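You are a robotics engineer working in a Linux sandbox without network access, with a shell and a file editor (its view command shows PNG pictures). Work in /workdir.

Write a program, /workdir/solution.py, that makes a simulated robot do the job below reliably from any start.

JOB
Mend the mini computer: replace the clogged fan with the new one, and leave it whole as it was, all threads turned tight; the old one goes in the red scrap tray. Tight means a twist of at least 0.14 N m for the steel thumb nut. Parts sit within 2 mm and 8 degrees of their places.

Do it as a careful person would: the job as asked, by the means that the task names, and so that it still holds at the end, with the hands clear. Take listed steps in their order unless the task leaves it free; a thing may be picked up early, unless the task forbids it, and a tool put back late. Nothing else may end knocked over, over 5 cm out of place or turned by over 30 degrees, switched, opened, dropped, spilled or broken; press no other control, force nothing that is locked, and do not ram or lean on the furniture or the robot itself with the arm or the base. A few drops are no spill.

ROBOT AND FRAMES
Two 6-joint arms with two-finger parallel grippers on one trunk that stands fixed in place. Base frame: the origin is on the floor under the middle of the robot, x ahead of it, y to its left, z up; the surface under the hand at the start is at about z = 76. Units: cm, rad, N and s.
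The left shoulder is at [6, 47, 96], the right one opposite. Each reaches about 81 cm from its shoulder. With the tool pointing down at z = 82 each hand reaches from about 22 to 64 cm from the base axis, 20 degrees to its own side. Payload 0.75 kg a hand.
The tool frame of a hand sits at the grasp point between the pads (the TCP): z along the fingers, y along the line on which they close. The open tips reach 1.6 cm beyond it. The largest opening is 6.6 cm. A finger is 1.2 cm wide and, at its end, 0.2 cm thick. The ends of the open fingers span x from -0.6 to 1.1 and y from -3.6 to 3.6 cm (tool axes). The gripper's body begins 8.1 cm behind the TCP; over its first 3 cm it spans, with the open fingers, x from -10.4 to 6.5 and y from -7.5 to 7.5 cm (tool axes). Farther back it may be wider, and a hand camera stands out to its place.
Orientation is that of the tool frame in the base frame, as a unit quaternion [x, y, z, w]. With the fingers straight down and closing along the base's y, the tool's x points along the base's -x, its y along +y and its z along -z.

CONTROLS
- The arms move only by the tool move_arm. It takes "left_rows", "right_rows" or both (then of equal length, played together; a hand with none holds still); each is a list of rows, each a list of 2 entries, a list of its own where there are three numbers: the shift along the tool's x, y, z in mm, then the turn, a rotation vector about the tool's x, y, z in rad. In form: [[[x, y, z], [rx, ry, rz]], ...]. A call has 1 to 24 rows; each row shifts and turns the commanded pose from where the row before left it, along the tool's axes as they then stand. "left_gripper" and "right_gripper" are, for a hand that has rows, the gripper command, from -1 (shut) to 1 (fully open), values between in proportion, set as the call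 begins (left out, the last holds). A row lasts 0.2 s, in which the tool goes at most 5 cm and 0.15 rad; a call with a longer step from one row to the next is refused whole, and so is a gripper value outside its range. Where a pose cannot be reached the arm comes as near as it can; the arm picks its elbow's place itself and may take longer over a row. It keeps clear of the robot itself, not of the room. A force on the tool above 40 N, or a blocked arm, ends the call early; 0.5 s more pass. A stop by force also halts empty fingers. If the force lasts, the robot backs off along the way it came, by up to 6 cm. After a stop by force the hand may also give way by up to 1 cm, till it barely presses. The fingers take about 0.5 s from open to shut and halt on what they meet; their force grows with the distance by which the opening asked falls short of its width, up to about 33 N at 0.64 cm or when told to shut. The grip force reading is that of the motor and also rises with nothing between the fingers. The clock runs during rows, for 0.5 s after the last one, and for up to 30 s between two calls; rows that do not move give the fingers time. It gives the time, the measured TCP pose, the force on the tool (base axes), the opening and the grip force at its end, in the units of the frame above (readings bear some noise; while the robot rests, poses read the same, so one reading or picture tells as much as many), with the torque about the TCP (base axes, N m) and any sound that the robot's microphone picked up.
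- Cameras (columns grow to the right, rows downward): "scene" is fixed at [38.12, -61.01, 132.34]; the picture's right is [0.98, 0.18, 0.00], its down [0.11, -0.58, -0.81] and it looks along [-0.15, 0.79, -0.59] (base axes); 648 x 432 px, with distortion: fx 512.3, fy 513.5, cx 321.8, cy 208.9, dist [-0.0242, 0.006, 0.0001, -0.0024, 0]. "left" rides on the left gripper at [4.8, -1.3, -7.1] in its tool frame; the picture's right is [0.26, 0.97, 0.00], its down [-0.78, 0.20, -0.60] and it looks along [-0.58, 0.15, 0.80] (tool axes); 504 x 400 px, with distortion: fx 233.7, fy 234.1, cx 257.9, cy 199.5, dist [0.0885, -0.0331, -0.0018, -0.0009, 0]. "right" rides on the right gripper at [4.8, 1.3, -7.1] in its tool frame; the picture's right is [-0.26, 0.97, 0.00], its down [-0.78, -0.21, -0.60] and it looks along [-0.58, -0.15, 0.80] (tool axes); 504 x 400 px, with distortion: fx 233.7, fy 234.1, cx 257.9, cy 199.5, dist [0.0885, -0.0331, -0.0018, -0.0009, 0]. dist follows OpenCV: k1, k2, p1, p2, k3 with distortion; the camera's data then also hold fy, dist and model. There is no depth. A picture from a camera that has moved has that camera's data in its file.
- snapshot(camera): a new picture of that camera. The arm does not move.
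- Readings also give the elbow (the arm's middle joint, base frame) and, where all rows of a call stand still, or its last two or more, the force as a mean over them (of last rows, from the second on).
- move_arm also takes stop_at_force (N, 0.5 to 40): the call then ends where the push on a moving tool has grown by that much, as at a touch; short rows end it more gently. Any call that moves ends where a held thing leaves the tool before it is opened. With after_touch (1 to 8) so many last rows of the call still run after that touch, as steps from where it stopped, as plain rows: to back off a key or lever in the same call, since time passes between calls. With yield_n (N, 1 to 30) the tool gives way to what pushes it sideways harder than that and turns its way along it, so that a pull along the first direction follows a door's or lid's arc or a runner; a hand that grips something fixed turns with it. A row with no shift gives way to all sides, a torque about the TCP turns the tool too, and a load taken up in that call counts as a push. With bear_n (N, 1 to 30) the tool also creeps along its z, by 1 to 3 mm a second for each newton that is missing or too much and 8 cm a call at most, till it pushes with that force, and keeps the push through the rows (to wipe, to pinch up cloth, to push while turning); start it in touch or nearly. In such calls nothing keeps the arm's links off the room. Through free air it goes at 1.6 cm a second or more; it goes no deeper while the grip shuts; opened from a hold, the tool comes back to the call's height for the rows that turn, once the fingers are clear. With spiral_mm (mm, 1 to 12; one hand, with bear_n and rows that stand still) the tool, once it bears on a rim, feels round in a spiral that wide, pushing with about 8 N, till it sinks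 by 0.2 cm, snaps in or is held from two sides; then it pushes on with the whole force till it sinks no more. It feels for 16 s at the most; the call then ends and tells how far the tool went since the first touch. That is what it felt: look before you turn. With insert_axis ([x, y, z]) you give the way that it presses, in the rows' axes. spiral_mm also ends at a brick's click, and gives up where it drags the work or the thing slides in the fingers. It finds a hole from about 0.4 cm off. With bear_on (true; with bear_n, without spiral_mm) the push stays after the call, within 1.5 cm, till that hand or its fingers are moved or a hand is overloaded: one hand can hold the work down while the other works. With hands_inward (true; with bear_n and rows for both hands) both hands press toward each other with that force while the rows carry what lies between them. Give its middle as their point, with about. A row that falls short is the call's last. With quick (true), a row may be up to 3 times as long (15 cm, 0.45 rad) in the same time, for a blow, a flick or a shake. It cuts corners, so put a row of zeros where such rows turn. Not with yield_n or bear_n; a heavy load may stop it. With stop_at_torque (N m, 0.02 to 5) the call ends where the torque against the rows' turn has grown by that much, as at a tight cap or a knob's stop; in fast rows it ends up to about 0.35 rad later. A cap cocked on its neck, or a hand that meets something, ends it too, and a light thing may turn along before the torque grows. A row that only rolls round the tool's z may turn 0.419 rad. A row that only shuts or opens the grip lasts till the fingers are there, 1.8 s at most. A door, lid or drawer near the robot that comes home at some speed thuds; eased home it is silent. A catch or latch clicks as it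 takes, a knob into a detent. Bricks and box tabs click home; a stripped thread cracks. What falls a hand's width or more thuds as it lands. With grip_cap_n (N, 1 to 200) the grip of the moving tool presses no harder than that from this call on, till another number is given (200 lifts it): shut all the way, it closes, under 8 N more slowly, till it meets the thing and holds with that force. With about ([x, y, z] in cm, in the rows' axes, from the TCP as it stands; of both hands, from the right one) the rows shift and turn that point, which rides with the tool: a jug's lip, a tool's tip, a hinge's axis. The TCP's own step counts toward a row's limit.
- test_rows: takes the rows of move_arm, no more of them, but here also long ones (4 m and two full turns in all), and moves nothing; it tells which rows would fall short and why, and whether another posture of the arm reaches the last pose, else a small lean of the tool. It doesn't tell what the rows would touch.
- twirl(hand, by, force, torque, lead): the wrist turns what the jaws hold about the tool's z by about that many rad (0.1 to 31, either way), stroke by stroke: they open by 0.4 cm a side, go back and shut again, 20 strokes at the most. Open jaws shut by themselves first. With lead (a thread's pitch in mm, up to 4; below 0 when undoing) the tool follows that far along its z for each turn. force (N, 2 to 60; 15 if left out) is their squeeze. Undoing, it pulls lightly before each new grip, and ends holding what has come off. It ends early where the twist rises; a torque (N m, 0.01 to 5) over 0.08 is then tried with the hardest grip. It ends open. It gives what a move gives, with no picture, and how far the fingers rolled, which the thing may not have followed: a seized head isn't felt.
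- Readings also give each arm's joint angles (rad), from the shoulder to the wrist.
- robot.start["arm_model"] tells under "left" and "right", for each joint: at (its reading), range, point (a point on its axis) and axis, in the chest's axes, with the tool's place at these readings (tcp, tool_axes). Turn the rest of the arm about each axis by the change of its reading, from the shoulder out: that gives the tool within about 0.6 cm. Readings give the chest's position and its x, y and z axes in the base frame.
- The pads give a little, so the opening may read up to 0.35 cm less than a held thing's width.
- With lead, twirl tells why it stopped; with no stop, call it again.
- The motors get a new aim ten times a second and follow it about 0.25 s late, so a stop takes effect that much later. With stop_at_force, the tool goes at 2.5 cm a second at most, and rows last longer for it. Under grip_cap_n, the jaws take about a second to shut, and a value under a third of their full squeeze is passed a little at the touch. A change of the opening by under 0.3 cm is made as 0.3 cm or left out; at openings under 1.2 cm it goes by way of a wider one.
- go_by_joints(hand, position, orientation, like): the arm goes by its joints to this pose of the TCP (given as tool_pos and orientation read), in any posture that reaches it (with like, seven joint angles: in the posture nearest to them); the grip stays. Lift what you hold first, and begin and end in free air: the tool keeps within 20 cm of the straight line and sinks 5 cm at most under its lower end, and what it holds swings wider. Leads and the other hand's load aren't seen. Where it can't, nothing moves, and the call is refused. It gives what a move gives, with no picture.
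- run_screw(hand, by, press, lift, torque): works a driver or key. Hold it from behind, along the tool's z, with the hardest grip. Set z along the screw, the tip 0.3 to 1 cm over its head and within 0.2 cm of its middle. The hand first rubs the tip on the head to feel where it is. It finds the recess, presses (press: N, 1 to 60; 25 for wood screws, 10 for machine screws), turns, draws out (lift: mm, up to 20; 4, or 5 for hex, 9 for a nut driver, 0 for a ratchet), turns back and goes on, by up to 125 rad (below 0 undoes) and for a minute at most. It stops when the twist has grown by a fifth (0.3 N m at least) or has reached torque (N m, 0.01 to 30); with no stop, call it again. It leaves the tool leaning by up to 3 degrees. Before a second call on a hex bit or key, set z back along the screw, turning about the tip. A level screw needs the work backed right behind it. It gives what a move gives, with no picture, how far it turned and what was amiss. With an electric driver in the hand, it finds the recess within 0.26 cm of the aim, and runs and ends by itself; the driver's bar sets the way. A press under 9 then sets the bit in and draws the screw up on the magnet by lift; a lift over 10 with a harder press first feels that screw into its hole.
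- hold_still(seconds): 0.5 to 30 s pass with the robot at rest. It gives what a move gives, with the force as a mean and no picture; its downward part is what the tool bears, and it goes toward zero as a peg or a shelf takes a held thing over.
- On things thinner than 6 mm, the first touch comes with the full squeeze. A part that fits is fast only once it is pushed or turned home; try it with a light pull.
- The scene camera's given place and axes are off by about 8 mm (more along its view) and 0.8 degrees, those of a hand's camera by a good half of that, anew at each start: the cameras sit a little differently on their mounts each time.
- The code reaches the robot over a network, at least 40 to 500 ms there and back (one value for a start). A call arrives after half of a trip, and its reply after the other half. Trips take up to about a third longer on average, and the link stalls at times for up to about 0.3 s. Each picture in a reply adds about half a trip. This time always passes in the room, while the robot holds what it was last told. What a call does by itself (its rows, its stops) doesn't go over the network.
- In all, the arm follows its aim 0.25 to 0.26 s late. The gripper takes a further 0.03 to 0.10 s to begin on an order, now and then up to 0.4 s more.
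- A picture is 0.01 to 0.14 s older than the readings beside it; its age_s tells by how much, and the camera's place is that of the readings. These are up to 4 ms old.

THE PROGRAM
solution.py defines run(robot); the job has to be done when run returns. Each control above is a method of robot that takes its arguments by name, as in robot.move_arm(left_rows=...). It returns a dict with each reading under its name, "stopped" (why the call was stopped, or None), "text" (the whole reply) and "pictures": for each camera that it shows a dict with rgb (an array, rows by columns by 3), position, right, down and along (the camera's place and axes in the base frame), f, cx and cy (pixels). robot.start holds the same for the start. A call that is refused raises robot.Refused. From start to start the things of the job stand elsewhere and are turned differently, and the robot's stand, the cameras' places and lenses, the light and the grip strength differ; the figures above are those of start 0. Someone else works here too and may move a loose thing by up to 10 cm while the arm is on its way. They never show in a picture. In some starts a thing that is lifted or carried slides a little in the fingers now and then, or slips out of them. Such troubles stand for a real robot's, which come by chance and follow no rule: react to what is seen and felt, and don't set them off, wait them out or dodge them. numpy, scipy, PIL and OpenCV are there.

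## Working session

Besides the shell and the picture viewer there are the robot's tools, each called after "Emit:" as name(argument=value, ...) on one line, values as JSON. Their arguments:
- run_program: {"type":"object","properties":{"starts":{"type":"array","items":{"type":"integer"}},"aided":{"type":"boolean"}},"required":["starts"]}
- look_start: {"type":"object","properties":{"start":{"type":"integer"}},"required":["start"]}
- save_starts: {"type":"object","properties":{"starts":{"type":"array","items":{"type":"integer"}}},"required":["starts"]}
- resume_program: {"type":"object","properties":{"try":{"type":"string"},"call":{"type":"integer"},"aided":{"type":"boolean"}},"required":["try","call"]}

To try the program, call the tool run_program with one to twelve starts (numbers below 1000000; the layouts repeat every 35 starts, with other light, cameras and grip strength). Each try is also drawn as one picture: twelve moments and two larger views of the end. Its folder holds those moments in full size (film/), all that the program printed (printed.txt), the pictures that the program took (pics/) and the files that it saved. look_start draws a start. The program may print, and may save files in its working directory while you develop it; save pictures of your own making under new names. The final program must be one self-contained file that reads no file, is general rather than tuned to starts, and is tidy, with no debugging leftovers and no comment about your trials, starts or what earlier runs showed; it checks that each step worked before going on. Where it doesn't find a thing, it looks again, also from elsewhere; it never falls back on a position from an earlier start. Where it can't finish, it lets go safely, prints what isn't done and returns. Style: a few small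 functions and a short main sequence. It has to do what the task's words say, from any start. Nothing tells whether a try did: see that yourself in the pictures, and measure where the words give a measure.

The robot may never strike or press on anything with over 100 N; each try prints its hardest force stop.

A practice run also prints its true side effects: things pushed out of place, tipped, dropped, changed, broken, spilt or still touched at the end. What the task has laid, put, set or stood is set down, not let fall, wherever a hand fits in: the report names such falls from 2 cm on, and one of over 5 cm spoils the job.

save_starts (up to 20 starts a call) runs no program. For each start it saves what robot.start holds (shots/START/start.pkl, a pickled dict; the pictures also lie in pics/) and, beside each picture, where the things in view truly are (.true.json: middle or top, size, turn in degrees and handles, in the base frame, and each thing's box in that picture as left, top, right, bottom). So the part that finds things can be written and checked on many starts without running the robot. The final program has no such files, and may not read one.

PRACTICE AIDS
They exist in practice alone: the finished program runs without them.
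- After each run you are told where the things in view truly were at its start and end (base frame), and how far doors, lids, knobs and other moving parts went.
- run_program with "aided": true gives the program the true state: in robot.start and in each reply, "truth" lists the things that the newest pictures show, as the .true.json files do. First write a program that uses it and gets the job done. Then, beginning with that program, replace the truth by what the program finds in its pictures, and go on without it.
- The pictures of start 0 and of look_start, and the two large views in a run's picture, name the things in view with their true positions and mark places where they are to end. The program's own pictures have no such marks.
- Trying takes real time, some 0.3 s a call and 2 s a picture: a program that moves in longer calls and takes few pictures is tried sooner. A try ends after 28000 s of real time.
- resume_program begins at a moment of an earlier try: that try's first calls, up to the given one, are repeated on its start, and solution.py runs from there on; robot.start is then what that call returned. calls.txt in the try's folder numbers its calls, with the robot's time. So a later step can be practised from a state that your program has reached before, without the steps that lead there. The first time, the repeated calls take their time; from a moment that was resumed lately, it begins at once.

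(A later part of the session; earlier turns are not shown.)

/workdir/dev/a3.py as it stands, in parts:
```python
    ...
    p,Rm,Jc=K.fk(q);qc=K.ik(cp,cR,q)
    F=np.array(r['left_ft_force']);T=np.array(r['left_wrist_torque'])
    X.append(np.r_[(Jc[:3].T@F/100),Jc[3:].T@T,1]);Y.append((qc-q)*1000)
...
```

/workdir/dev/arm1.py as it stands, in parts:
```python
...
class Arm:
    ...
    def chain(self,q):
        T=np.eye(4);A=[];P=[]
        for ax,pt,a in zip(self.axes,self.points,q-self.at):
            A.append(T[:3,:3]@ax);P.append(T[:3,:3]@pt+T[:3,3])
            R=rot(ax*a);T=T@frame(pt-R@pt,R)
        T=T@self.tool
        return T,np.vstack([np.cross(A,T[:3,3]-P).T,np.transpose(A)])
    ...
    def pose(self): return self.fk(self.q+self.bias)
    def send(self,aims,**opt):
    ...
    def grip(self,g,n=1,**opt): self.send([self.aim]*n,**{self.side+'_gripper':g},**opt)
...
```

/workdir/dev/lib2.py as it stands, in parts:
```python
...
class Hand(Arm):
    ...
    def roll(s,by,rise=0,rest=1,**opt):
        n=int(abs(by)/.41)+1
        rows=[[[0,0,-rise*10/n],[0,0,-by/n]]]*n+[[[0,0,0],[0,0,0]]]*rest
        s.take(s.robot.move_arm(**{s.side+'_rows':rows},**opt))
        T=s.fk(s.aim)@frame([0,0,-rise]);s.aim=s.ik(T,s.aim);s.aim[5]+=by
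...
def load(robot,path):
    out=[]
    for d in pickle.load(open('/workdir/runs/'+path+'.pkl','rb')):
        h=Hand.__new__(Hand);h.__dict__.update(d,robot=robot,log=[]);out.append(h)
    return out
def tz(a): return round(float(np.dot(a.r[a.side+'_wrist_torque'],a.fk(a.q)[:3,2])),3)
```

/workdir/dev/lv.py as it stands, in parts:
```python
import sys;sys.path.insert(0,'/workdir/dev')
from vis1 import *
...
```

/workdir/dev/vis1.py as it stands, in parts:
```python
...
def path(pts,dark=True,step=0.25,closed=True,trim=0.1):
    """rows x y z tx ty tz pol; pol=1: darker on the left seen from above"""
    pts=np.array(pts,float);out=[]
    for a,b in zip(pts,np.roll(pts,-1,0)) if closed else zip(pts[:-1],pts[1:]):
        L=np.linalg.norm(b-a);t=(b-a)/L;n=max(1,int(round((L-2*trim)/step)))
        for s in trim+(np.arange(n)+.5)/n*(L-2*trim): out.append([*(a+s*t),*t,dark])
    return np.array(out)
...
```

Emit:
run_program(starts=[0], aided=true)

```text
start 0: the program ran to its end; ended at 289 s after 169 calls; force stops 0; side effects: none; picture: runs/009_start0/film.png
truly, at the start (base frame, cm): mini computer case middle [44.2, 10.8, 78.1], turned -102.0 degrees; vented lid middle [44.2, 10.8, 78.9], turned -102.0 degrees; new fan middle [34.3, 5.3, 76.5], turned 152.0 degrees; steel thumb nut middle [45.2, 15.5, 80.0], turned -102.0 degrees; steel thumb nut middle [43.2, 6.2, 80.0], turned -102.0 degrees; clogged fan middle [44.2, 10.8, 77.9], turned -102.0 degrees; red scrap tray top [39.0, -14.7, 76.4], turned -72.0 degrees; red scrap tray middle [39.0, -14.7, 77.1], turned -72.0 degrees; empty white reel middle [53.5, -9.5, 77.2], turned -70.0 degrees; kitchen scale tare button middle [62.4, -2.5, 77.9], slid to -0.0 (shut 0.0, open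 0.2); mug middle [63.0, -17.0, 80.7], turned -120.0 degrees; top desk drawer middle [48.5, -1.9, 61.8], slid to 0.0 (shut 0.0, open 36.0); soldering iron middle [66.1, 34.4, 79.9], turned -90.0 degrees; kitchen scale middle [71.0, 3.0, 76.9], turned -90.0 degrees
truly, at the end (base frame, cm): mini computer case middle [39.5, 9.0, 78.1], turned -38.0 degrees; vented lid middle [39.5, 9.0, 78.9], turned -38.0 degrees; new fan middle [34.3, 5.3, 76.5], turned 152.0 degrees; steel thumb nut middle [35.7, 11.9, 80.0], turned -38.0 degrees; steel thumb nut middle [43.3, 6.0, 80.5], turned -26.0 degrees; red scrap tray top [39.0, -14.7, 76.4], turned -72.0 degrees; empty white reel middle [53.5, -9.5, 77.2], turned -70.0 degrees; kitchen scale tare button middle [62.4, -2.5, 77.9], slid to -0.0 (shut 0.0, open 0.2); red scrap tray middle [39.0, -14.7, 77.1], turned -72.0 degrees; top desk drawer middle [48.5, -1.9, 61.8], slid to 0.0 (shut 0.0, open 36.0); kitchen scale middle [71.0, 3.0, 76.9], turned -90.0 degrees; mug middle [63.0, -17.0, 80.7], turned -120.0 degrees; soldering iron middle [66.1, 34.4, 79.9], turned -90.0 degrees; soldering iron lead middle [77.3, 21.6, 76.6]; soldering iron rest middle [66.0, 36.0, 78.3], turned -90.0 degrees; water bottle middle [77.0, -18.0, 86.6], turned -70.0 degrees
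truly, parts that move: kitchen scale tare button slides from 0 (shut) to 2 (open) mm: -0 at the start, -0 to -0 on the way, -0 at the end; top desk drawer slides from 0 (shut) to 360 (open) mm: 0 at the start, 0 to 0 on the way, 0 at the end
 [39.5, 9.0, 78.1], -38.0, 0), ('steel thumb ', [35.7, 11.9, 80.0], -38.0, 0), ('steel thumb ', [43.3, 6.0, 80.5], -26.0, 0)]
lift 83.86 [8.3, -8.6, 0.4]
   true [('mini compute', [39.5, 9.0, 78.1], -38.0, 0), ('steel thumb ', [35.7, 11.9, 80.0], -38.0, 0), ('steel thumb ', [43.3, 6.0, 80.5], -26.0, 0)]
10 z 83.90 [4.1, -4.8, 0.7] 0.035
   true [('mini compute', [39.5, 9.0, 78.1], -38.0, 0), ('steel thumb ', [35.7, 11.9, 80.0], -38.0, 0), ('steel thumb ', [43.3, 6.0, 80.5], -26.0, 0)]
lift 84.65 [6.9, -6.3, 0.7]
   true [('mini compute', [39.5, 9.0, 78.1], -38.0, 0), ('steel thumb ', [35.7, 11.9, 80.0], -38.0, 0), ('steel thumb ', [43.3, 6.0, 80.5], -26.0, 0)]
11 z 84.30 [-4.9, 6.2, -1.9] -0.018
   true [('mini compute', [39.5, 9.0, 78.1], -38.0, 0), ('steel thumb ', [35.7, 11.9, 80.0], -38.0, 0), ('steel thumb ', [43.3, 6.0, 80.5], -26.0, 0)]
lift 84.70 [1.1, -0.7, -1.8]
   true [('mini compute', [39.5, 9.0, 78.1], -38.0, 0), ('steel thumb ', [35.7, 11.9, 80.0], -38.0, 0), ('steel thumb ', [43.3, 6.0, 80.5], -26.0, 0)]
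12 z 84.79 [-1.2, -0.1, -1.6] 0.018
   true [('mini compute', [39.5, 9.0, 78.1], -38.0, 0), ('steel thumb ', [35.7, 11.9, 80.0], -38.0, 0), ('steel thumb ', [43.3, 6.0, 80.5], -26.0, 0)]
lift 85.45 [-0.6, 0.1, -2.0]
   true [('mini compute', [39.5, 9.0, 78.1], -38.0, 0), ('steel thumb ', [35.7, 11.9, 80.0], -38.0, 0), ('steel thumb ', [43.3, 6.0, 80.5], -26.0, 0)]
13 z 85.49 [-6.3, 6.6, -2.1] 0.005
   true [('mini compute', [39.5, 9.0, 78.1], -38.0, 0), ('steel thumb ', [35.7, 11.9, 80.0], -38.0, 0), ('steel thumb ', [43.3, 6.0, 80.5], -26.0, 0)]
lift 86.12 [5.2, -5.2, 0.0]
   true [('mini compute', [39.5, 9.0, 78.1], -38.0, 0), ('steel thumb ', [35.7, 11.9, 80.0], -38.0, 0), ('steel thumb ', [43.3, 6.0, 80.5], -26.0, 0)]
14 z 85.94 [2.7, -4.3, -0.2] 0.048
   true [('mini compute', [39.5, 9.0, 78.1], -38.0, 0), ('steel thumb ', [35.7, 11.9, 80.0], -38.0, 0), ('steel thumb ', [43.3, 6.0, 80.5], -26.0, 0)]
lift 86.31 [5.4, -6.0, 0.3]
   true [('mini compute', [39.5, 9.0, 78.1], -38.0, 0), ('steel thumb ', [35.7, 11.9, 80.0], -38.0, 0), ('steel thumb ', [43.3, 6.0, 80.5], -26.0, 0)]
15 z 86.31 [-0.5, -0.4, -1.8] 0.012
   true [('mini compute', [39.5, 9.0, 78.1], -38.0, 0), ('steel thumb ', [35.7, 11.9, 80.0], -38.0, 0), ('steel thumb ', [43.3, 6.0, 80.5], -26.0, 0)]
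lift 86.94 [-1.6, 1.2, -1.5]
   true [('mini compute', [39.5, 9.0, 78.1], -38.0, 0), ('steel thumb ', [35.7, 11.9, 80.0], -38.0, 0), ('steel thumb ', [43.3, 6.0, 80.5], -26.0, 0)]
```

```bash
cd /workdir; sed "s/('mini compute', //; s/('steel thumb ', //g" runs/009_start0/printed.txt | cut -c1-150 | sed -n 10,60p | paste - -
```

```text
  t 30.2 pose [43.62  5.12 81.08] F [-1.0, 1.0, -0.4] T [0.03, 0.1, -0.03] w 3.29 gf 0.0 q [ 0.85  0.92  0.94 -0.08  1.34 -0.62] None	0 z 81.39 [-2.4, 0.9, -0.9] 0.079
   true [[44.2, 10.8, 78.1], -102.0, 0), [45.2, 15.5, 80.0], -102.0, 0), [43.2, 6.1, 80.1], -141.0, 0)]	1 z 81.57 [-1.5, 1.9, -2.3] 0.047
   true [[44.2, 10.8, 78.1], -102.0, 0), [45.2, 15.5, 80.0], -102.0, 0), [43.2, 6.1, 80.1], 179.0, 0)]	2 z 81.74 [-5.0, 5.0, -2.9] 0.041
   true [[43.8, 11.0, 78.1], -99.0, 0), [44.6, 15.7, 80.0], -99.0, 0), [43.1, 6.2, 80.2], 137.0, 0)]	3 z 81.83 [-2.2, 0.5, -2.3] 0.032
   true [[43.3, 10.9, 78.1], -94.0, 0), [43.6, 15.6, 80.0], -94.0, 0), [43.0, 6.1, 80.3], 97.0, 0)]	lift 82.01 [-0.9, 1.4, -4.4]
   true [[43.3, 10.9, 78.2], -94.0, 1), [43.6, 15.8, 80.0], -94.0, 1), [42.9, 6.2, 80.5], 97.0, 1)]	4 z 82.10 [5.5, -4.9, -0.3] 0.07
   true [[39.6, 9.4, 78.1], -43.0, 0), [36.1, 12.7, 80.0], -43.0, 0), [43.1, 6.1, 80.4], 56.0, 0)]	lift 82.19 [-2.3, 2.2, -2.8]
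   true [[39.5, 9.5, 78.2], -43.0, 1), [35.9, 12.8, 80.0], -43.0, 1), [42.9, 6.2, 80.5], 56.0, 1)]	5 z 82.27 [1.1, -2.9, 0.1] 0.052
   true [[39.4, 9.2, 78.2], -40.0, 0), [35.7, 12.2, 80.0], -40.0, 0), [43.1, 6.1, 80.5], 14.0, 0)]	lift 82.54 [1.8, -1.6, -3.2]
   true [[39.4, 9.1, 78.3], -40.0, 2), [35.7, 12.3, 80.0], -40.0, 2), [43.0, 6.1, 80.7], 14.0, 2)]	6 z 82.54 [-1.8, 3.5, 0.4] 0.013
   true [[39.5, 9.0, 78.1], -38.0, 0), [35.7, 11.9, 80.0], -37.0, 0), [43.2, 6.1, 80.5], -26.0, 0)]	lift 82.72 [8.3, -9.4, -1.1]
   true [[39.5, 9.0, 78.1], -38.0, 0), [35.7, 11.9, 80.0], -37.0, 0), [43.2, 6.1, 80.7], -25.0, 0)]	7 z 82.85 [-4.7, 5.5, -2.5] -0.024
   true [[39.5, 9.0, 78.1], -38.0, 0), [35.7, 11.9, 80.0], -38.0, 0), [43.3, 6.0, 80.5], -26.0, 0)]	lift 83.44 [5.4, -6.4, -0.1]
   true [[39.5, 9.0, 78.1], -38.0, 0), [35.7, 11.9, 80.0], -38.0, 0), [43.3, 6.0, 80.5], -26.0, 0)]	8 z 83.20 [7.0, -7.7, 0.4] 0.025
   true [[39.5, 9.0, 78.1], -38.0, 0), [35.7, 11.9, 80.0], -38.0, 0), [43.3, 6.0, 80.5], -26.0, 0)]	lift 83.61 [7.3, -8.1, -0.6]
   true [[39.5, 9.0, 78.1], -38.0, 0), [35.7, 11.9, 80.0], -38.0, 0), [43.3, 6.0, 80.5], -26.0, 0)]	9 z 83.42 [-5.4, 5.5, -2.1] 0.028
   true [[39.5, 9.0, 78.1], -38.0, 0), [35.7, 11.9, 80.0], -38.0, 0), [43.3, 6.0, 80.5], -26.0, 0)]	lift 83.86 [8.3, -8.6, 0.4]
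   true [[39.5, 9.0, 78.1], -38.0, 0), [35.7, 11.9, 80.0], -38.0, 0), [43.3, 6.0, 80.5], -26.0, 0)]	10 z 83.90 [4.1, -4.8, 0.7] 0.035
   true [[39.5, 9.0, 78.1], -38.0, 0), [35.7, 11.9, 80.0], -38.0, 0), [43.3, 6.0, 80.5], -26.0, 0)]	lift 84.65 [6.9, -6.3, 0.7]
   true [[39.5, 9.0, 78.1], -38.0, 0), [35.7, 11.9, 80.0], -38.0, 0), [43.3, 6.0, 80.5], -26.0, 0)]	11 z 84.30 [-4.9, 6.2, -1.9] -0.018
   true [[39.5, 9.0, 78.1], -38.0, 0), [35.7, 11.9, 80.0], -38.0, 0), [43.3, 6.0, 80.5], -26.0, 0)]	lift 84.70 [1.1, -0.7, -1.8]
   true [[39.5, 9.0, 78.1], -38.0, 0), [35.7, 11.9, 80.0], -38.0, 0), [43.3, 6.0, 80.5], -26.0, 0)]	12 z 84.79 [-1.2, -0.1, -1.6] 0.018
   true [[39.5, 9.0, 78.1], -38.0, 0), [35.7, 11.9, 80.0], -38.0, 0), [43.3, 6.0, 80.5], -26.0, 0)]	lift 85.45 [-0.6, 0.1, -2.0]
   true [[39.5, 9.0, 78.1], -38.0, 0), [35.7, 11.9, 80.0], -38.0, 0), [43.3, 6.0, 80.5], -26.0, 0)]	13 z 85.49 [-6.3, 6.6, -2.1] 0.005
   true [[39.5, 9.0, 78.1], -38.0, 0), [35.7, 11.9, 80.0], -38.0, 0), [43.3, 6.0, 80.5], -26.0, 0)]	lift 86.12 [5.2, -5.2, 0.0]
   true [[39.5, 9.0, 78.1], -38.0, 0), [35.7, 11.9, 80.0], -38.0, 0), [43.3, 6.0, 80.5], -26.0, 0)]	
```

```bash
cd /workdir; sed -n 17,23p runs/009_start0/calls.txt; cat > solution.py <<'E'
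import sys
sys.path.insert(0,'/workdir/dev')
from lib2 import *
def run(robot):
    L,R=load(robot,'009_start0/state');a=L
    kp=[]
    def rep(tag):
        W=np.r_[a.r['left_ft_force'],np.array(a.r['left_wrist_torque'])*100];tau=a.chain(a.q)[1].T@W/100
        t=robot.snapshot(camera='left')['truth'];t=[x for x in t if 'nut' in x['name'] or 'case' in x['name']]
        print(tag,'p',a.pose[:3,3],'F',a.r['left_ft_force'],'tz',tz(a),'lag',((a.aim-a.q)*1000).round(),'tau',tau,[x['yaw'] for x in t],t[-1]['centre'],a.r['stopped'],a.r.get('sound'))
    rep('start')
    a.roll(2.-a.q[5]);a.grip(-1,1);rep('grip')
    base=a.aim.copy()
    for f in(5,10,15):
        tau=a.chain(a.q)[1].T@np.array([0,0,-f,0,0,0])/100
        a.send([base+tau/np.array([100,100,100,30,30,30])]*3);rep('press%d'%f)
    for i in range(16):
        a.roll(-.06,rest=2);rep('tight')
    print(a.r['text'])
    for i in range(6):
        a.roll(-.3,rest=2);rep('tight')
    for i in range(10):
        a.roll(.1,rest=2);rep('loose')
E
```

```text
17 28.4 s move_arm
18 30.2 s move_arm
19 30.6 s snapshot
20 31.9 s move_arm
21 34.4 s move_arm
22 35.7 s move_arm
23 39.7 s move_arm
```

Emit:
resume_program(try="009_start0", call=19, aided=true)

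```text
start 0: the program ran to its end; ended at 113 s after 74 calls; force stops 1, the hardest at 40 N; side effects: mc nut1 is still touched; picture: runs/010_start0/film.png
truly, at the start (base frame, cm): mini computer case middle [44.2, 10.8, 78.1], turned -102.0 degrees; vented lid middle [44.2, 10.8, 78.9], turned -102.0 degrees; new fan middle [34.3, 5.3, 76.5], turned 152.0 degrees; steel thumb nut middle [45.2, 15.5, 80.0], turned -102.0 degrees; steel thumb nut middle [43.2, 6.2, 80.0], turned -102.0 degrees; clogged fan middle [44.2, 10.8, 77.9], turned -102.0 degrees; red scrap tray top [39.0, -14.7, 76.4], turned -72.0 degrees; red scrap tray middle [39.0, -14.7, 77.1], turned -72.0 degrees; empty white reel middle [53.5, -9.5, 77.2], turned -70.0 degrees; kitchen scale tare button middle [62.4, -2.5, 77.9], slid to -0.0 (shut 0.0, open 0.2); mug middle [63.0, -17.0, 80.7], turned -120.0 degrees; top desk drawer middle [48.5, -1.9, 61.8], slid to 0.0 (shut 0.0, open 36.0); soldering iron middle [66.1, 34.4, 79.9], turned -90.0 degrees; kitchen scale middle [71.0, 3.0, 76.9], turned -90.0 degrees
truly, at the end (base frame, cm): mini computer case middle [47.6, 7.5, 78.1], turned -167.0 degrees; vented lid middle [47.6, 7.5, 79.0], turned -167.0 degrees; new fan middle [34.3, 5.3, 76.5], turned 152.0 degrees; steel thumb nut middle [52.3, 8.6, 80.0], turned -167.0 degrees; steel thumb nut middle [43.0, 6.4, 80.0], turned 166.0 degrees; red scrap tray top [39.0, -14.7, 76.4], turned -72.0 degrees; empty white reel middle [53.5, -9.5, 77.2], turned -70.0 degrees; kitchen scale tare button middle [62.4, -2.5, 77.9], slid to -0.0 (shut 0.0, open 0.2); top desk drawer middle [48.5, -1.9, 61.8], slid to 0.0 (shut 0.0, open 36.0); red scrap tray middle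 [39.0, -14.7, 77.1], turned -72.0 degrees; kitchen scale middle [71.0, 3.0, 76.9], turned -90.0 degrees; mug middle [63.0, -17.0, 80.7], turned -120.0 degrees; soldering iron middle [66.1, 34.4, 79.9], turned -90.0 degrees; soldering iron rest middle [66.0, 36.0, 78.3], turned -90.0 degrees; soldering iron lead middle [77.3, 21.6, 76.6]; water bottle middle [77.0, -18.0, 86.6], turned -70.0 degrees
truly, parts that move: kitchen scale tare button slides from 0 (shut) to 2 (open) mm: -0 at the start, -0 to -0 on the way, -0 at the end; top desk drawer slides from 0 (shut) to 360 (open) mm: 0 at the start, 0 to 0 on the way, 0 at the end; middle desk drawer slides from 0 (shut) to 360 (open) mm: 0 at the start, 0 to 0 on the way, 0 at the end
] tau [-1.24 -2.02 -2.32 -0.38 -1.09  0.17] [-168.0, -168.0, 166.0] [43.4, 6.8, 80.0] None None
tight p [44.04  5.55 80.95] F [3.9, -0.6, 0.3] tz -0.153 lag [ 13.  75.  28.   8.   6. -52.] tau [-1.48 -0.59 -0.93 -0.39 -0.56  0.15] [179.0, 179.0, 149.0] [43.5, 6.9, 80.0] None None
tight p [44.    5.51 80.95] F [3.5, -1.3, 0.3] tz -0.163 lag [ 11.  75.  28.   9.   6. -59.] tau [-1.07 -0.57 -0.94 -0.32 -0.54  0.16] [164.0, 164.0, 132.0] [43.5, 6.9, 80.0] None None
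tight p [43.97  5.5  80.95] F [0.2, 1.3, 0.4] tz -0.139 lag [ 11.  75.  28.   8.   6. -55.] tau [-0.7  -0.15  0.08 -0.26  0.13  0.14] [151.0, 151.0, 114.0] [43.5, 6.9, 80.0] None None
loose p [43.73  5.34 80.99] F [-7.0, 7.5, -0.3] tz 0.118 lag [  7.  75.  29.   6.   1. -34.] tau [ 0.1   1.55  2.86  0.04  1.88 -0.12] [154.0, 154.0, 119.0] [43.2, 6.7, 80.0] None None
loose p [43.58  5.12 80.99] F [-1.9, 1.1, -0.5] tz 0.077 lag [  4.  75.  29.   2.   4. -33.] tau [ 0.43  0.57  0.72  0.1   0.39 -0.08] [157.0, 157.0, 124.0] [43.1, 6.5, 80.0] None None
loose p [43.64  5.13 80.99] F [1.8, -3.2, 1.1] tz 0.141 lag [  4.  75.  29.   5.   6. -32.] tau [ 0.6  -0.89 -1.08  0.14 -0.47 -0.14] [160.0, 160.0, 129.0] [43.1, 6.5, 80.0] None None
loose p [43.62  5.11 80.99] F [-1.8, 1.4, -0.6] tz 0.172 lag [  4.  75.  29.   3.   6. -30.] tau [ 0.38  0.56  0.7   0.05  0.32 -0.17] [163.0, 163.0, 134.0] [43.1, 6.5, 80.0] None None
loose p [43.65  5.13 80.99] F [-2.1, 1.6, -0.2] tz 0.168 lag [  4.  75.  29.   5.   6. -33.] tau [ 0.4   0.5   0.79  0.22  0.5  -0.17] [169.0, 169.0, 139.0] [43.0, 6.5, 80.0] None None
loose p [43.54  5.08 80.99] F [1.1, -1.2, 0.5] tz 0.2 lag [  2.  73.  32.   3.   1. -28.] tau [ 0.2  -0.35 -0.44 -0.1  -0.17 -0.2 ] [173.0, 173.0, 144.0] [43.0, 6.4, 80.0] None None
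loose p [43.54  5.08 80.99] F [0.7, -1.8, 0.4] tz 0.177 lag [  2.  73.  32.   3.   1. -30.] tau [ 0.57 -0.32 -0.46 -0.01 -0.2  -0.18] [178.0, 178.0, 150.0] [43.0, 6.4, 80.0] None None
loose p [43.57  5.1  80.99] F [-0.8, 0.3, -0.1] tz 0.12 lag [  2.  73.  32.   5.   1. -32.] tau [ 0.33  0.22  0.3  -0.01  0.19 -0.12] [-177.0, -177.0, 155.0] [43.0, 6.4, 80.0] None None
loose p [43.57  5.1  80.99] F [-3.3, 2.1, -0.3] tz 0.139 lag [  2.  73.  32.   5.   1. -28.] tau [ 0.69  0.69  1.11  0.07  0.69 -0.14] [-172.0, -172.0, 160.0] [43.0, 6.4, 80.0] None None
loose p [43.58  5.09 81.04] F [-3.9, 3.7, -0.6] tz 0.131 lag [  2.  73.  34.   5.  -1. -31.] tau [ 0.31  1.12  1.68  0.13  1.04 -0.13] [-167.0, -167.0, 166.0] [43.0, 6.4, 80.0] None None
```

```bash
cd /workdir; ls runs; grep -v '^left_\|^right_\|^chest' runs/010*/printed.txt | sed 's/  */ /g' | cut -c1-200 | head -32
```

```text
002_start1
004_start0
005_start0
006_start0
006_start18
006_start26
006_start4
007_start0
008_start0
009_start0
010_start0
start p [43.62 5.12 81.08] F [-1.0, 1.0, -0.4] tz 0.04 lag [ 2. -10. -6. 1. 3. -4.] tau [ 0.06 0.52 0.6 0.07 0.36 -0.04] [-102.0, -102.0, -102.0] [43.2, 6.2, 80.0] None None
grip p [43.7 5.01 81.26] F [-0.5, 0.1, -0.9] tz 0.001 lag [ 2. -10. -0. -1. 2. 3.] tau [ 0.15 0.67 0.48 0.12 0.19 -0. ] [-102.0, -102.0, -102.0] [43.2, 6.2, 80.0] None None
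press5 p [43.69 5.03 81.3 ] F [-2.6, 3.1, 8.4] tz -0.026 lag [ 2. 19. 12. 1. -0. 3.] tau [-0.14 -4.15 -1.29 -0.1 0.8 0.03] [-102.0, -102.0, -102.0] [43.2, 6.2, 80.0] None None
press10 p [43.69 5.03 81.3 ] F [5.6, -3.0, 22.2] tz 0.078 lag [ 2. 49. 23. 4. 1. -1.] tau [ -1.05 -13.16 -7.88 -0.6 -0.99 -0.08] [-102.0, -102.0, -102.0] [43.2, 6.2, 80.0] None None
press15 p [43.6 5.08 80.99] F [3.3, -4.0, 28.1] tz -0.019 lag [ 2. 76. 26. 5. 10. 3.] tau [ 0.17 -16.46 -9.47 -0.27 -0.94 0.02] [-102.0, -102.0, -101.0] [43.2, 6.2, 80.0] None None
tight p [43.6 5.07 80.99] F [4.6, -4.2, 30.6] tz -0.184 lag [ 2. 76. 26. 5. 10. -12.] tau [ -0.42 -18.24 -10.7 -0.57 -1.35 0.18] [-103.0, -103.0, -103.0] [43.2, 6.2, 80.0] None None
tight p [43.59 5.05 81.03] F [0.5, 1.9, 28.9] tz -0.289 lag [ 2. 76. 28. 3. 9. -16.] tau [ -1.16 -16.41 -8.34 -0.71 -0.1 0.29] [-103.0, -103.0, -106.0] [43.1, 6.2, 80.0] None None
tight p [43.64 5.13 81.03] F [0.4, 0.6, 29.2] tz -0.263 lag [ 4. 76. 28. 3. 7. -16.] tau [ -0.61 -16.7 -8.67 -0.43 -0.27 0.26] [-103.0, -103.0, -107.0] [43.1, 6.2, 80.0] None None
tight p [43.63 5.13 80.99] F [-4.3, 6.8, 26.1] tz -0.368 lag [ 4. 75. 29. 3. 6. -19.] tau [ -1.15 -13.92 -5.69 -0.43 1.16 0.37] [-103.0, -103.0, -108.0] [43.1, 6.2, 80.0] None None
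tight p [43.65 5.15 81.08] F [-4.9, 8.0, 26.0] tz -0.366 lag [ 4. 75. 32. 5. 1. -21.] tau [ -1.36 -13.68 -5.3 -0.61 1.43 0.37] [-103.0, -103.0, -109.0] [43.1, 6.2, 80.0] None None
tight p [43.64 5.16 81.04] F [-5.5, 7.4, 27.6] tz -0.359 lag [ 4. 73. 34. 5. -1. -24.] tau [ -0.89 -14.5 -5.68 -0.44 1.51 0.36] [-103.0, -103.0, -111.0] [43.1, 6.2, 80.0] None None
tight p [43.77 5.23 81.04] F [5.1, -3.9, 33.4] tz -0.281 lag [ 7. 73. 34. 3. 1. -16.] tau [ -0.83 -19.63 -11.32 -0.67 -1.14 0.28] [-103.0, -103.0, -114.0] [43.1, 6.2, 80.0] None None
tight p [43.76 5.25 81.08] F [4.0, -3.0, 30.2] tz -0.327 lag [ 7. 75. 32. 3. 1. -23.] tau [ -0.79 -17.67 -10.05 -0.3 -0.92 0.33] [-103.0, -103.0, -117.0] [43.1, 6.2, 80.0] None None
tight p [43.75 5.26 81.04] F [-1.9, 4.2, 28.7] tz -0.302 lag [ 7. 73. 34. 3. -1. -15.] tau [ -1.09 -15.76 -7.29 -0.56 0.63 0.3 ] [-104.0, -104.0, -121.0] [43.1, 6.2, 80.0] None None
tight p [43.77 5.24 80.91] F [8.9, -10.1, 4.9] tz 0.105 lag [ 7. 73. 29. 3. 7. -31.] tau [ 0.33 -4.41 -4.88 -0.09 -2.32 -0.11] [-104.0, -104.0, -123.0] [43.1, 6.2, 80.0] stopped in row 3 (left hand): 
tight p [43.74 5.27 80.99] F [5.8, -7.1, 4.4] tz -0.06 lag [ 7. 75. 29. 3. 4. -48.] tau [ 0.29 -3.74 -3.78 0.1 -1.73 0.06] [-106.0, -106.0, -126.0] [43.1, 6.3, 80.0] None None
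tight p [43.73 5.28 80.95] F [3.9, -4.3, 3.2] tz -0.178 lag [ 7. 75. 28. 3. 6. -56.] tau [-0.12 -2.54 -2.44 -0.12 -1.01 0.18] [-109.0, -109.0, -129.0] [43.1, 6.4, 80.0] None None
tight p [43.72 5.33 80.99] F [-3.9, 6.6, 0.3] tz -0.042 lag [ 7. 75. 29. 5. 1. -48.] tau [-0.95 0.61 1.71 -0.19 1.16 0.04] [-113.0, -112.0, -133.0] [43.2, 6.5, 80.0] None None
tight p [43.72 5.33 80.99] F [2.3, -1.5, 2.7] tz -0.064 lag [ 7. 75. 29. 5. 1. -48.] tau [-0.43 -1.78 -1.39 -0.04 -0.39 0.06] [-115.0, -115.0, -136.0] [43.1, 6.5, 80.0] None None
tight p [43.87 5.46 80.99] F [2.2, -0.6, 0.6] tz -0.138 lag [ 10. 75. 29. 6. 1. -55.] tau [-0.79 -0.55 -0.65 -0.27 -0.29 0.14] [-118.0, -118.0, -139.0] [43.2, 6.6, 80.0] None None
tight p [43.9 5.55 80.95] F [3.5, -1.9, 1.3] tz -0.078 lag [ 11. 75. 28. 6. 1. -53.] tau [-0.76 -1.14 -1.3 -0.24 -0.59 0.08] [-121.0, -121.0, -143.0] [43.3, 6.6, 80.0] None None
t: 76.7
left joints allow a turn about the tool's z of: [4.014, -1.92]
stops so far: 1, the hardest at 40 N
tight p [43.91 5.54 80.99] F [-3.2, 5.1, 0.2] tz -0.137 lag [ 11. 75. 29. 6. -1. -56.] tau [-0.78 0.66 1.51 -0.29 1.08 0.14] [-137.0, -137.0, -160.0] [43.3, 6.7, 80.0] None None
tight p [44.05 5.6 80.95] F [4.3, -0.8, -0.6] tz -0.105 lag [ 13. 75. 28. 9. 4. -49.] tau [-1.52 -0.08 -0.72 -0.38 -0.58 0.11] [-154.0, -154.0, -177.0] [43.4, 6.8, 80.0] None None
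tight p [44.07 5.58 80.95] F [6.0, -3.5, 2.2] tz -0.173 lag [ 13. 75. 28. 9. 6. -54.] tau [-1.24 -2.02 -2.32 -0.38 -1.09 0.17] [-168.0, -168.0, 166.0] [43.4, 6.8, 80.0] None None
tight p [44.04 5.55 80.95] F [3.9, -0.6, 0.3] tz -0.153 lag [ 13. 75. 28. 8. 6. -52.] tau [-1.48 -0.59 -0.93 -0.39 -0.56 0.15] [179.0, 179.0, 149.0] [43.5, 6.9, 80.0] None None
tight p [44. 5.51 80.95] F [3.5, -1.3, 0.3] tz -0.163 lag [ 11. 75. 28. 9. 6. -59.] tau [-1.07 -0.57 -0.94 -0.32 -0.54 0.16] [164.0, 164.0, 132.0] [43.5, 6.9, 80.0] None None
tight p [43.97 5.5 80.95] F [0.2, 1.3, 0.4] tz -0.139 lag [ 11. 75. 28. 8. 6. -55.] tau [-0.7 -0.15 0.08 -0.26 0.13 0.14] [151.0, 151.0, 114.0] [43.5, 6.9, 80.0] None None
loose p [43.73 5.34 80.99] F [-7.0, 7.5, -0.3] tz 0.118 lag [ 7. 75. 29. 6. 1. -34.] tau [ 0.1 1.55 2.86 0.04 1.88 -0.12] [154.0, 154.0, 119.0] [43.2, 6.7, 80.0] None None
loose p [43.58 5.12 80.99] F [-1.9, 1.1, -0.5] tz 0.077 lag [ 4. 75. 29. 2. 4. -33.] tau [ 0.43 0.57 0.72 0.1 0.39 -0.08] [157.0, 157.0, 124.0] [43.1, 6.5, 80.0] None None
```

```bash
cd /workdir; cat >> dev/lib2.py <<'E'
STD={'stopped','t','text','truth','pictures','chest position','chest axes','stops so far'}
def extra(r): return {k:v for k,v in r.items() if k not in STD and not k.startswith(('left','right'))}
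E
cat > solution.py <<'E'
import sys
sys.path.insert(0,'/workdir/dev')
from lib2 import *
def run(robot):
    L,R=load(robot,'009_start0/state');a=L
    def rep(tag):
        W=np.r_[a.r['left_ft_force'],np.array(a.r['left_wrist_torque'])*100];tau=a.chain(a.q)[1].T@W/100
        t=robot.snapshot(camera='left')['truth'];t=[x for x in t if 'nut' in x['name'] or 'case' in x['name']]
        print(tag,'q6 %.0f'%np.degrees(a.q[5]),'F',a.r['left_ft_force'],'tz',tz(a),'lag',((a.aim-a.q)*1000).round(),'tau',tau[1:3],t[0]['yaw'],(t[-1]['yaw']-t[0]['yaw']+180)%360-180,t[-1]['centre'][2],a.r['stopped'] or '',extra(a.r) or '')
    a.roll(2.-a.q[5]);a.grip(-1,1);rep('grip')
    base=a.aim.copy()
    tau=a.chain(a.q)[1].T@np.array([0,0,-14,0,0,0])/100
    a.send([base+tau/np.array([220,220,250,60,60,16])]*5);rep('press')
    for i in range(10):
        a.roll(.1,rest=4);rep('loose')
    for i in range(36):
        a.roll(-.1,rest=4);rep('tight')
    for i in range(8):
        a.roll(.1,rest=4);rep('loose')
    print(a.r['text'][-400:])
E
```

```text
(no output)
```

Emit:
resume_program(try="009_start0", call=19, aided=true)

```text
start 0: the program ran to its end; ended at 179 s after 113 calls; force stops 0; side effects: none; picture: runs/011_start0/film.png
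truly, at the start (base frame, cm): mini computer case middle [44.2, 10.8, 78.1], turned -102.0 degrees; vented lid middle [44.2, 10.8, 78.9], turned -102.0 degrees; new fan middle [34.3, 5.3, 76.5], turned 152.0 degrees; steel thumb nut middle [45.2, 15.5, 80.0], turned -102.0 degrees; steel thumb nut middle [43.2, 6.2, 80.0], turned -102.0 degrees; clogged fan middle [44.2, 10.8, 77.9], turned -102.0 degrees; red scrap tray top [39.0, -14.7, 76.4], turned -72.0 degrees; red scrap tray middle [39.0, -14.7, 77.1], turned -72.0 degrees; empty white reel middle [53.5, -9.5, 77.2], turned -70.0 degrees; kitchen scale tare button middle [62.4, -2.5, 77.9], slid to -0.0 (shut 0.0, open 0.2); mug middle [63.0, -17.0, 80.7], turned -120.0 degrees; top desk drawer middle [48.5, -1.9, 61.8], slid to 0.0 (shut 0.0, open 36.0); soldering iron middle [66.1, 34.4, 79.9], turned -90.0 degrees; kitchen scale middle [71.0, 3.0, 76.9], turned -90.0 degrees
truly, at the end (base frame, cm): mini computer case middle [45.7, 10.0, 78.1], turned -108.0 degrees; vented lid middle [45.7, 10.0, 78.9], turned -108.0 degrees; new fan middle [34.3, 5.3, 76.5], turned 152.0 degrees; steel thumb nut middle [47.2, 14.5, 80.0], turned -108.0 degrees; steel thumb nut middle [44.2, 5.4, 80.0], turned -152.0 degrees; clogged fan middle [45.7, 10.0, 77.9], turned -108.0 degrees; red scrap tray top [39.0, -14.7, 76.4], turned -72.0 degrees; empty white reel middle [53.5, -9.5, 77.2], turned -70.0 degrees; top desk drawer middle [48.5, -1.9, 61.8], slid to 0.0 (shut 0.0, open 36.0); kitchen scale tare button middle [62.4, -2.5, 77.9], slid to -0.0 (shut 0.0, open 0.2); red scrap tray middle [39.0, -14.7, 77.1], turned -72.0 degrees; kitchen scale middle [71.0, 3.0, 76.9], turned -90.0 degrees; mug middle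 [63.0, -17.0, 80.7], turned -120.0 degrees; soldering iron middle [66.1, 34.4, 79.9], turned -90.0 degrees; soldering iron rest middle [66.0, 36.0, 78.3], turned -90.0 degrees; soldering iron lead middle [77.3, 21.6, 76.6]
truly, parts that move: kitchen scale tare button slides from 0 (shut) to 2 (open) mm: -0 at the start, -0 to -0 on the way, -0 at the end; top desk drawer slides from 0 (shut) to 360 (open) mm: 0 at the start, 0 to 0 on the way, 0 at the end; middle desk drawer slides from 0 (shut) to 360 (open) mm: 0 at the start, 0 to 0 on the way, 0 at the end
 -1.34] -114.0 -35.0 80.0  
tight q6 7 F [-9.0, 11.4, 15.1] tz -0.162 lag [  4.  21.  14.   5. -22. -18.] tau [-6.07  0.03] -117.0 -35.0 80.0  
tight q6 0 F [-1.9, 4.6, 18.4] tz -0.118 lag [  7.  21.  12.   4. -19. -12.] tau [-9.18 -3.49] -118.0 -40.0 80.0  
tight q6 -5 F [-7.0, 11.7, 13.7] tz -0.092 lag [  7.  21.  12.   7. -19. -11.] tau [-5.55  0.01] -119.0 -44.0 80.0  
tight q6 -11 F [2.5, 0.2, 19.9] tz -0.114 lag [ 10.  21.  12.   7. -16. -12.] tau [-10.95  -5.68] -121.0 -48.0 80.0  
tight q6 -17 F [-5.1, 10.4, 13.8] tz -0.149 lag [ 11.  21.  12.   7. -16. -13.] tau [-6.05 -0.76] -121.0 -53.0 80.0  
tight q6 -22 F [-5.6, 11.4, 11.7] tz -0.161 lag [ 11.  19.  15.  10. -19. -15.] tau [-4.68  0.17] -122.0 -57.0 80.0  
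tight q6 -28 F [-4.0, 10.2, 12.2] tz -0.178 lag [ 13.  19.  15.  12. -19. -15.] tau [-5.31 -0.59] -124.0 -59.0 80.0  
tight q6 -34 F [-3.0, 10.1, 13.4] tz -0.105 lag [ 13.  19.  17.  13. -19.  -9.] tau [-5.97 -1.01] -124.0 -61.0 80.0  
loose q6 -29 F [2.5, 2.5, 15.9] tz 0.104 lag [ 11.  19.  15.  12. -16.   8.] tau [-8.61 -4.21] -121.0 -61.0 80.0  
loose q6 -24 F [-2.6, 5.3, 14.5] tz 0.069 lag [ 10.  19.  15.   7. -15.  10.] tau [-7.25 -2.5 ] -117.0 -59.0 80.0  
loose q6 -18 F [-6.7, 10.0, 13.3] tz 0.091 lag [  7.  19.  15.   5. -16.   4.] tau [-5.76 -0.51] -114.0 -57.0 80.0  
loose q6 -12 F [-7.6, 11.0, 12.1] tz 0.148 lag [  4.  19.  17.   5. -19.  11.] tau [-5.03  0.07] -113.0 -53.0 80.0  
loose q6 -6 F [-8.7, 10.8, 13.4] tz 0.105 lag [  2.  19.  15.   5. -16.   3.] tau [-5.57 -0.03] -112.0 -49.0 80.0  
loose q6 -1 F [-8.2, 9.7, 12.6] tz 0.078 lag [  2.  22.  11.   4. -13.  10.] tau [-5.38 -0.21] -111.0 -44.0 80.0  
loose q6 5 F [6.1, -6.9, 5.7] tz -0.027 lag [ -1.  19.  14.   1. -16.   2.] tau [-4.52 -4.18] -108.0 -44.0 80.0 stopped in row 3 (left hand): the held thing left the tool; the commanded pose is now the measured one {'stopped in row 3 (left hand)': 'the held thing left the tool; the commanded pose is now the measured one'}
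loose q6 11 F [1.5, -0.2, 0.1] tz 0.02 lag [ -1.  19.  14.   1. -19.   7.] tau [-0.17 -0.3 ] -108.0 -44.0 80.0  
0.1, 0.4, 0.7]
right_mean force: [0.12, -0.43, -0.01]
right_wrist_torque: [0.02, 0.0, 0.0]
right_grip_width: 6.61
right_grip_force: 0.1
right_joint angles: [0.698, -0.058, 0.0, 1.827, 0.005, 1.36, 0.698]
right_elbow: [9.2, -44.32, 126.3]
left joints allow a turn about the tool's z of: [3.142, -2.793]
chest position: [0.01, 0.01, 96.0]
chest axes: [[1.0, 0.0, 0.0], [0.0, 1.0, 0.0], [0.0, 0.0, 1.0]]
```

```bash
cd /workdir; grep -v '^left_\|^right_\|^chest' runs/011*/printed.txt | sed 's/  */ /g' | cut -c1-170 | head -46
```

```text
grip q6 114 F [6.2, -6.6, 3.3] tz 0.052 lag [ 2. -10. -0. -1. 2. -1.] tau [-2.81 -3.12] -102.0 0.0 80.0 
press q6 114 F [7.4, -7.5, 16.8] tz 0.003 lag [ 2. 28. 12. 2. 1. -1.] tau [-10.63 -7.46] -102.0 0.0 80.0 
loose q6 120 F [-5.8, 7.6, 12.2] tz 0.054 lag [ 2. 25. 17. 2. -4. 6.] tau [-5.65 -1.01] -102.0 5.0 80.0 
loose q6 126 F [-2.5, 1.5, 13.4] tz 0.037 lag [ 2. 27. 14. 2. 1. 4.] tau [-7.32 -3.27] -102.0 11.0 80.0 
loose q6 131 F [-1.8, 1.8, 12.9] tz 0.026 lag [ 2. 27. 14. 2. 1. 10.] tau [-7.03 -3.15] -102.0 17.0 80.0 
loose q6 137 F [-3.2, 3.7, 13.1] tz 0.024 lag [ 2. 27. 15. 2. -1. 1.] tau [-6.7 -2.45] -102.0 23.0 80.0 
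loose q6 143 F [-4.9, 6.0, 11.5] tz 0.018 lag [ 2. 25. 20. 2. -4. 5.] tau [-5.56 -1.36] -102.0 28.0 80.0 
loose q6 149 F [-3.8, 4.9, 11.2] tz 0.057 lag [ 2. 25. 20. 2. -4. 3.] tau [-5.62 -1.71] -102.0 34.0 80.0 
loose q6 154 F [6.8, -7.1, 17.7] tz 0.065 lag [ 2. 27. 15. 2. -1. 5.] tau [-10.95 -7.43] -102.0 40.0 80.0 
loose q6 160 F [-3.1, 4.5, 13.9] tz 0.063 lag [ 2. 22. 20. 2. -4. 2.] tau [-7.03 -2.49] -102.0 46.0 80.0 
loose q6 166 F [-1.1, 1.3, 13.8] tz 0.029 lag [ 2. 25. 20. 2. -2. 1.] tau [-7.63 -3.61] -102.0 52.0 80.0 
loose q6 171 F [-6.2, 6.4, 11.2] tz 0.043 lag [ 2. 22. 20. 2. -4. 6.] tau [-5.24 -0.97] -102.0 57.0 80.0 
tight q6 166 F [0.0, 0.2, 14.4] tz -0.044 lag [ 2. 22. 20. 2. -4. -2.] tau [-7.98 -4.01] -102.0 52.0 80.0 
tight q6 161 F [3.8, -3.6, 14.9] tz -0.117 lag [ 2. 22. 20. 2. -4. -7.] tau [-8.88 -5.49] -102.0 46.0 80.0 
tight q6 155 F [5.5, -5.8, 16.3] tz -0.049 lag [ 2. 25. 17. 2. -2. -9.] tau [-9.98 -6.58] -102.0 41.0 80.0 
tight q6 149 F [2.6, -2.2, 15.3] tz -0.065 lag [ 2. 25. 17. 2. -2. -10.] tau [-8.89 -5.15] -102.0 35.0 80.0 
tight q6 144 F [6.6, -5.8, 16.8] tz -0.092 lag [ 2. 25. 15. 2. -2. -11.] tau [-10.38 -6.94] -102.0 30.0 80.0 
tight q6 138 F [-2.2, 2.9, 13.9] tz -0.052 lag [ 2. 25. 17. 1. -2. -10.] tau [-7.43 -3.12] -102.0 24.0 80.0 
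tight q6 132 F [1.9, -0.8, 14.1] tz -0.043 lag [ 2. 25. 15. 1. -2. -4.] tau [-8.11 -4.49] -102.0 18.0 80.0 
tight q6 126 F [5.1, -5.2, 16.1] tz -0.069 lag [ 2. 27. 15. 1. -1. -5.] tau [-9.77 -6.34] -102.0 12.0 80.0 
tight q6 120 F [2.6, -4.0, 14.9] tz -0.078 lag [ 2. 27. 14. 1. -1. -7.] tau [-8.82 -5.38] -102.0 7.0 80.0 
tight q6 115 F [-0.3, 1.2, 14.5] tz -0.089 lag [ 2. 27. 15. 1. -1. -6.] tau [-7.89 -3.77] -102.0 1.0 80.0 
tight q6 109 F [3.2, -3.9, 15.2] tz -0.115 lag [ 2. 27. 14. 1. 1. -6.] tau [-9.01 -5.52] -102.0 -4.0 80.0 
tight q6 103 F [-4.4, 5.6, 11.6] tz -0.076 lag [ 2. 25. 14. -1. 1. -4.] tau [-5.59 -1.45] -102.0 -6.0 80.0 
tight q6 98 F [3.7, -4.8, 16.0] tz -0.094 lag [ 2. 27. 12. -1. 1. -12.] tau [-9.59 -6.02] -102.0 -10.0 80.0 
tight q6 92 F [-1.5, 1.0, 12.6] tz -0.121 lag [ 2. 25. 14. -1. -1. -13.] tau [-6.83 -3.14] -102.0 -15.0 80.0 
tight q6 87 F [-0.5, 0.6, 13.8] tz -0.2 lag [ 2. 25. 14. -1. -1. -15.] tau [-7.61 -3.72] -102.0 -19.0 80.0 
tight q6 81 F [0.2, 1.1, 13.7] tz -0.211 lag [ 2. 25. 14. -1. -1. -14.] tau [-7.5 -3.65] -102.0 -24.0 80.0 
tight q6 75 F [0.0, 0.8, 13.1] tz -0.248 lag [ 2. 25. 14. -2. -1. -22.] tau [-7.27 -3.59] -103.0 -27.0 80.0 
tight q6 70 F [-0.1, -1.0, 14.3] tz -0.305 lag [ 2. 25. 14. -2. -1. -22.] tau [-8.07 -4.24] -103.0 -31.0 80.0 
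tight q6 64 F [-0.9, 0.8, 14.8] tz -0.262 lag [ 2. 25. 14. -2. -1. -21.] tau [-8.33 -4.11] -105.0 -31.0 80.0 
tight q6 58 F [-2.4, 0.9, 14.5] tz -0.249 lag [ 2. 25. 14. -4. -4. -17.] tau [-7.81 -3.53] -105.0 -32.0 80.0 
tight q6 52 F [-1.8, 1.0, 15.6] tz -0.191 lag [ -1. 25. 12. -2. -6. -15.] tau [-8.27 -3.73] -105.0 -33.0 80.0 
tight q6 46 F [-3.3, 1.7, 16.2] tz -0.244 lag [ -1. 25. 12. -2. -10. -16.] tau [-8.3 -3.39] -105.0 -33.0 80.0 
tight q6 41 F [-4.1, 3.5, 16.1] tz -0.259 lag [ -1. 25. 12. -4. -12. -21.] tau [-8.2 -3.06] -105.0 -34.0 80.0 
tight q6 35 F [-6.7, 5.6, 16.0] tz -0.192 lag [ -1. 25. 9. -4. -12. -18.] tau [-7.57 -2.01] -105.0 -34.0 80.0 
tight q6 29 F [-11.2, 10.9, 15.4] tz -0.222 lag [ -3. 25. 11. -2. -16. -13.] tau [-6.28 0.05] -105.0 -34.0 80.0 
tight q6 23 F [-11.5, 11.5, 14.9] tz -0.166 lag [ -1. 22. 11. -2. -19. -12.] tau [-5.99 0.28] -106.0 -35.0 80.0 
tight q6 18 F [-11.8, 13.4, 14.7] tz -0.177 lag [ 2. 22. 12. -1. -19. -16.] tau [-5.64 0.8 ] -111.0 -35.0 80.0 
tight q6 12 F [-6.8, 7.3, 15.5] tz -0.133 lag [ 4. 22. 12. 2. -22. -8.] tau [-6.93 -1.34] -114.0 -35.0 80.0 
tight q6 7 F [-9.0, 11.4, 15.1] tz -0.162 lag [ 4. 21. 14. 5. -22. -18.] tau [-6.07 0.03] -117.0 -35.0 80.0 
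tight q6 0 F [-1.9, 4.6, 18.4] tz -0.118 lag [ 7. 21. 12. 4. -19. -12.] tau [-9.18 -3.49] -118.0 -40.0 80.0 
tight q6 -5 F [-7.0, 11.7, 13.7] tz -0.092 lag [ 7. 21. 12. 7. -19. -11.] tau [-5.55 0.01] -119.0 -44.0 80.0 
tight q6 -11 F [2.5, 0.2, 19.9] tz -0.114 lag [ 10. 21. 12. 7. -16. -12.] tau [-10.95 -5.68] -121.0 -48.0 80.0 
tight q6 -17 F [-5.1, 10.4, 13.8] tz -0.149 lag [ 11. 21. 12. 7. -16. -13.] tau [-6.05 -0.76] -121.0 -53.0 80.0 
tight q6 -22 F [-5.6, 11.4, 11.7] tz -0.161 lag [ 11. 19. 15. 10. -19. -15.] tau [-4.68 0.17] -122.0 -57.0 80.0 
```

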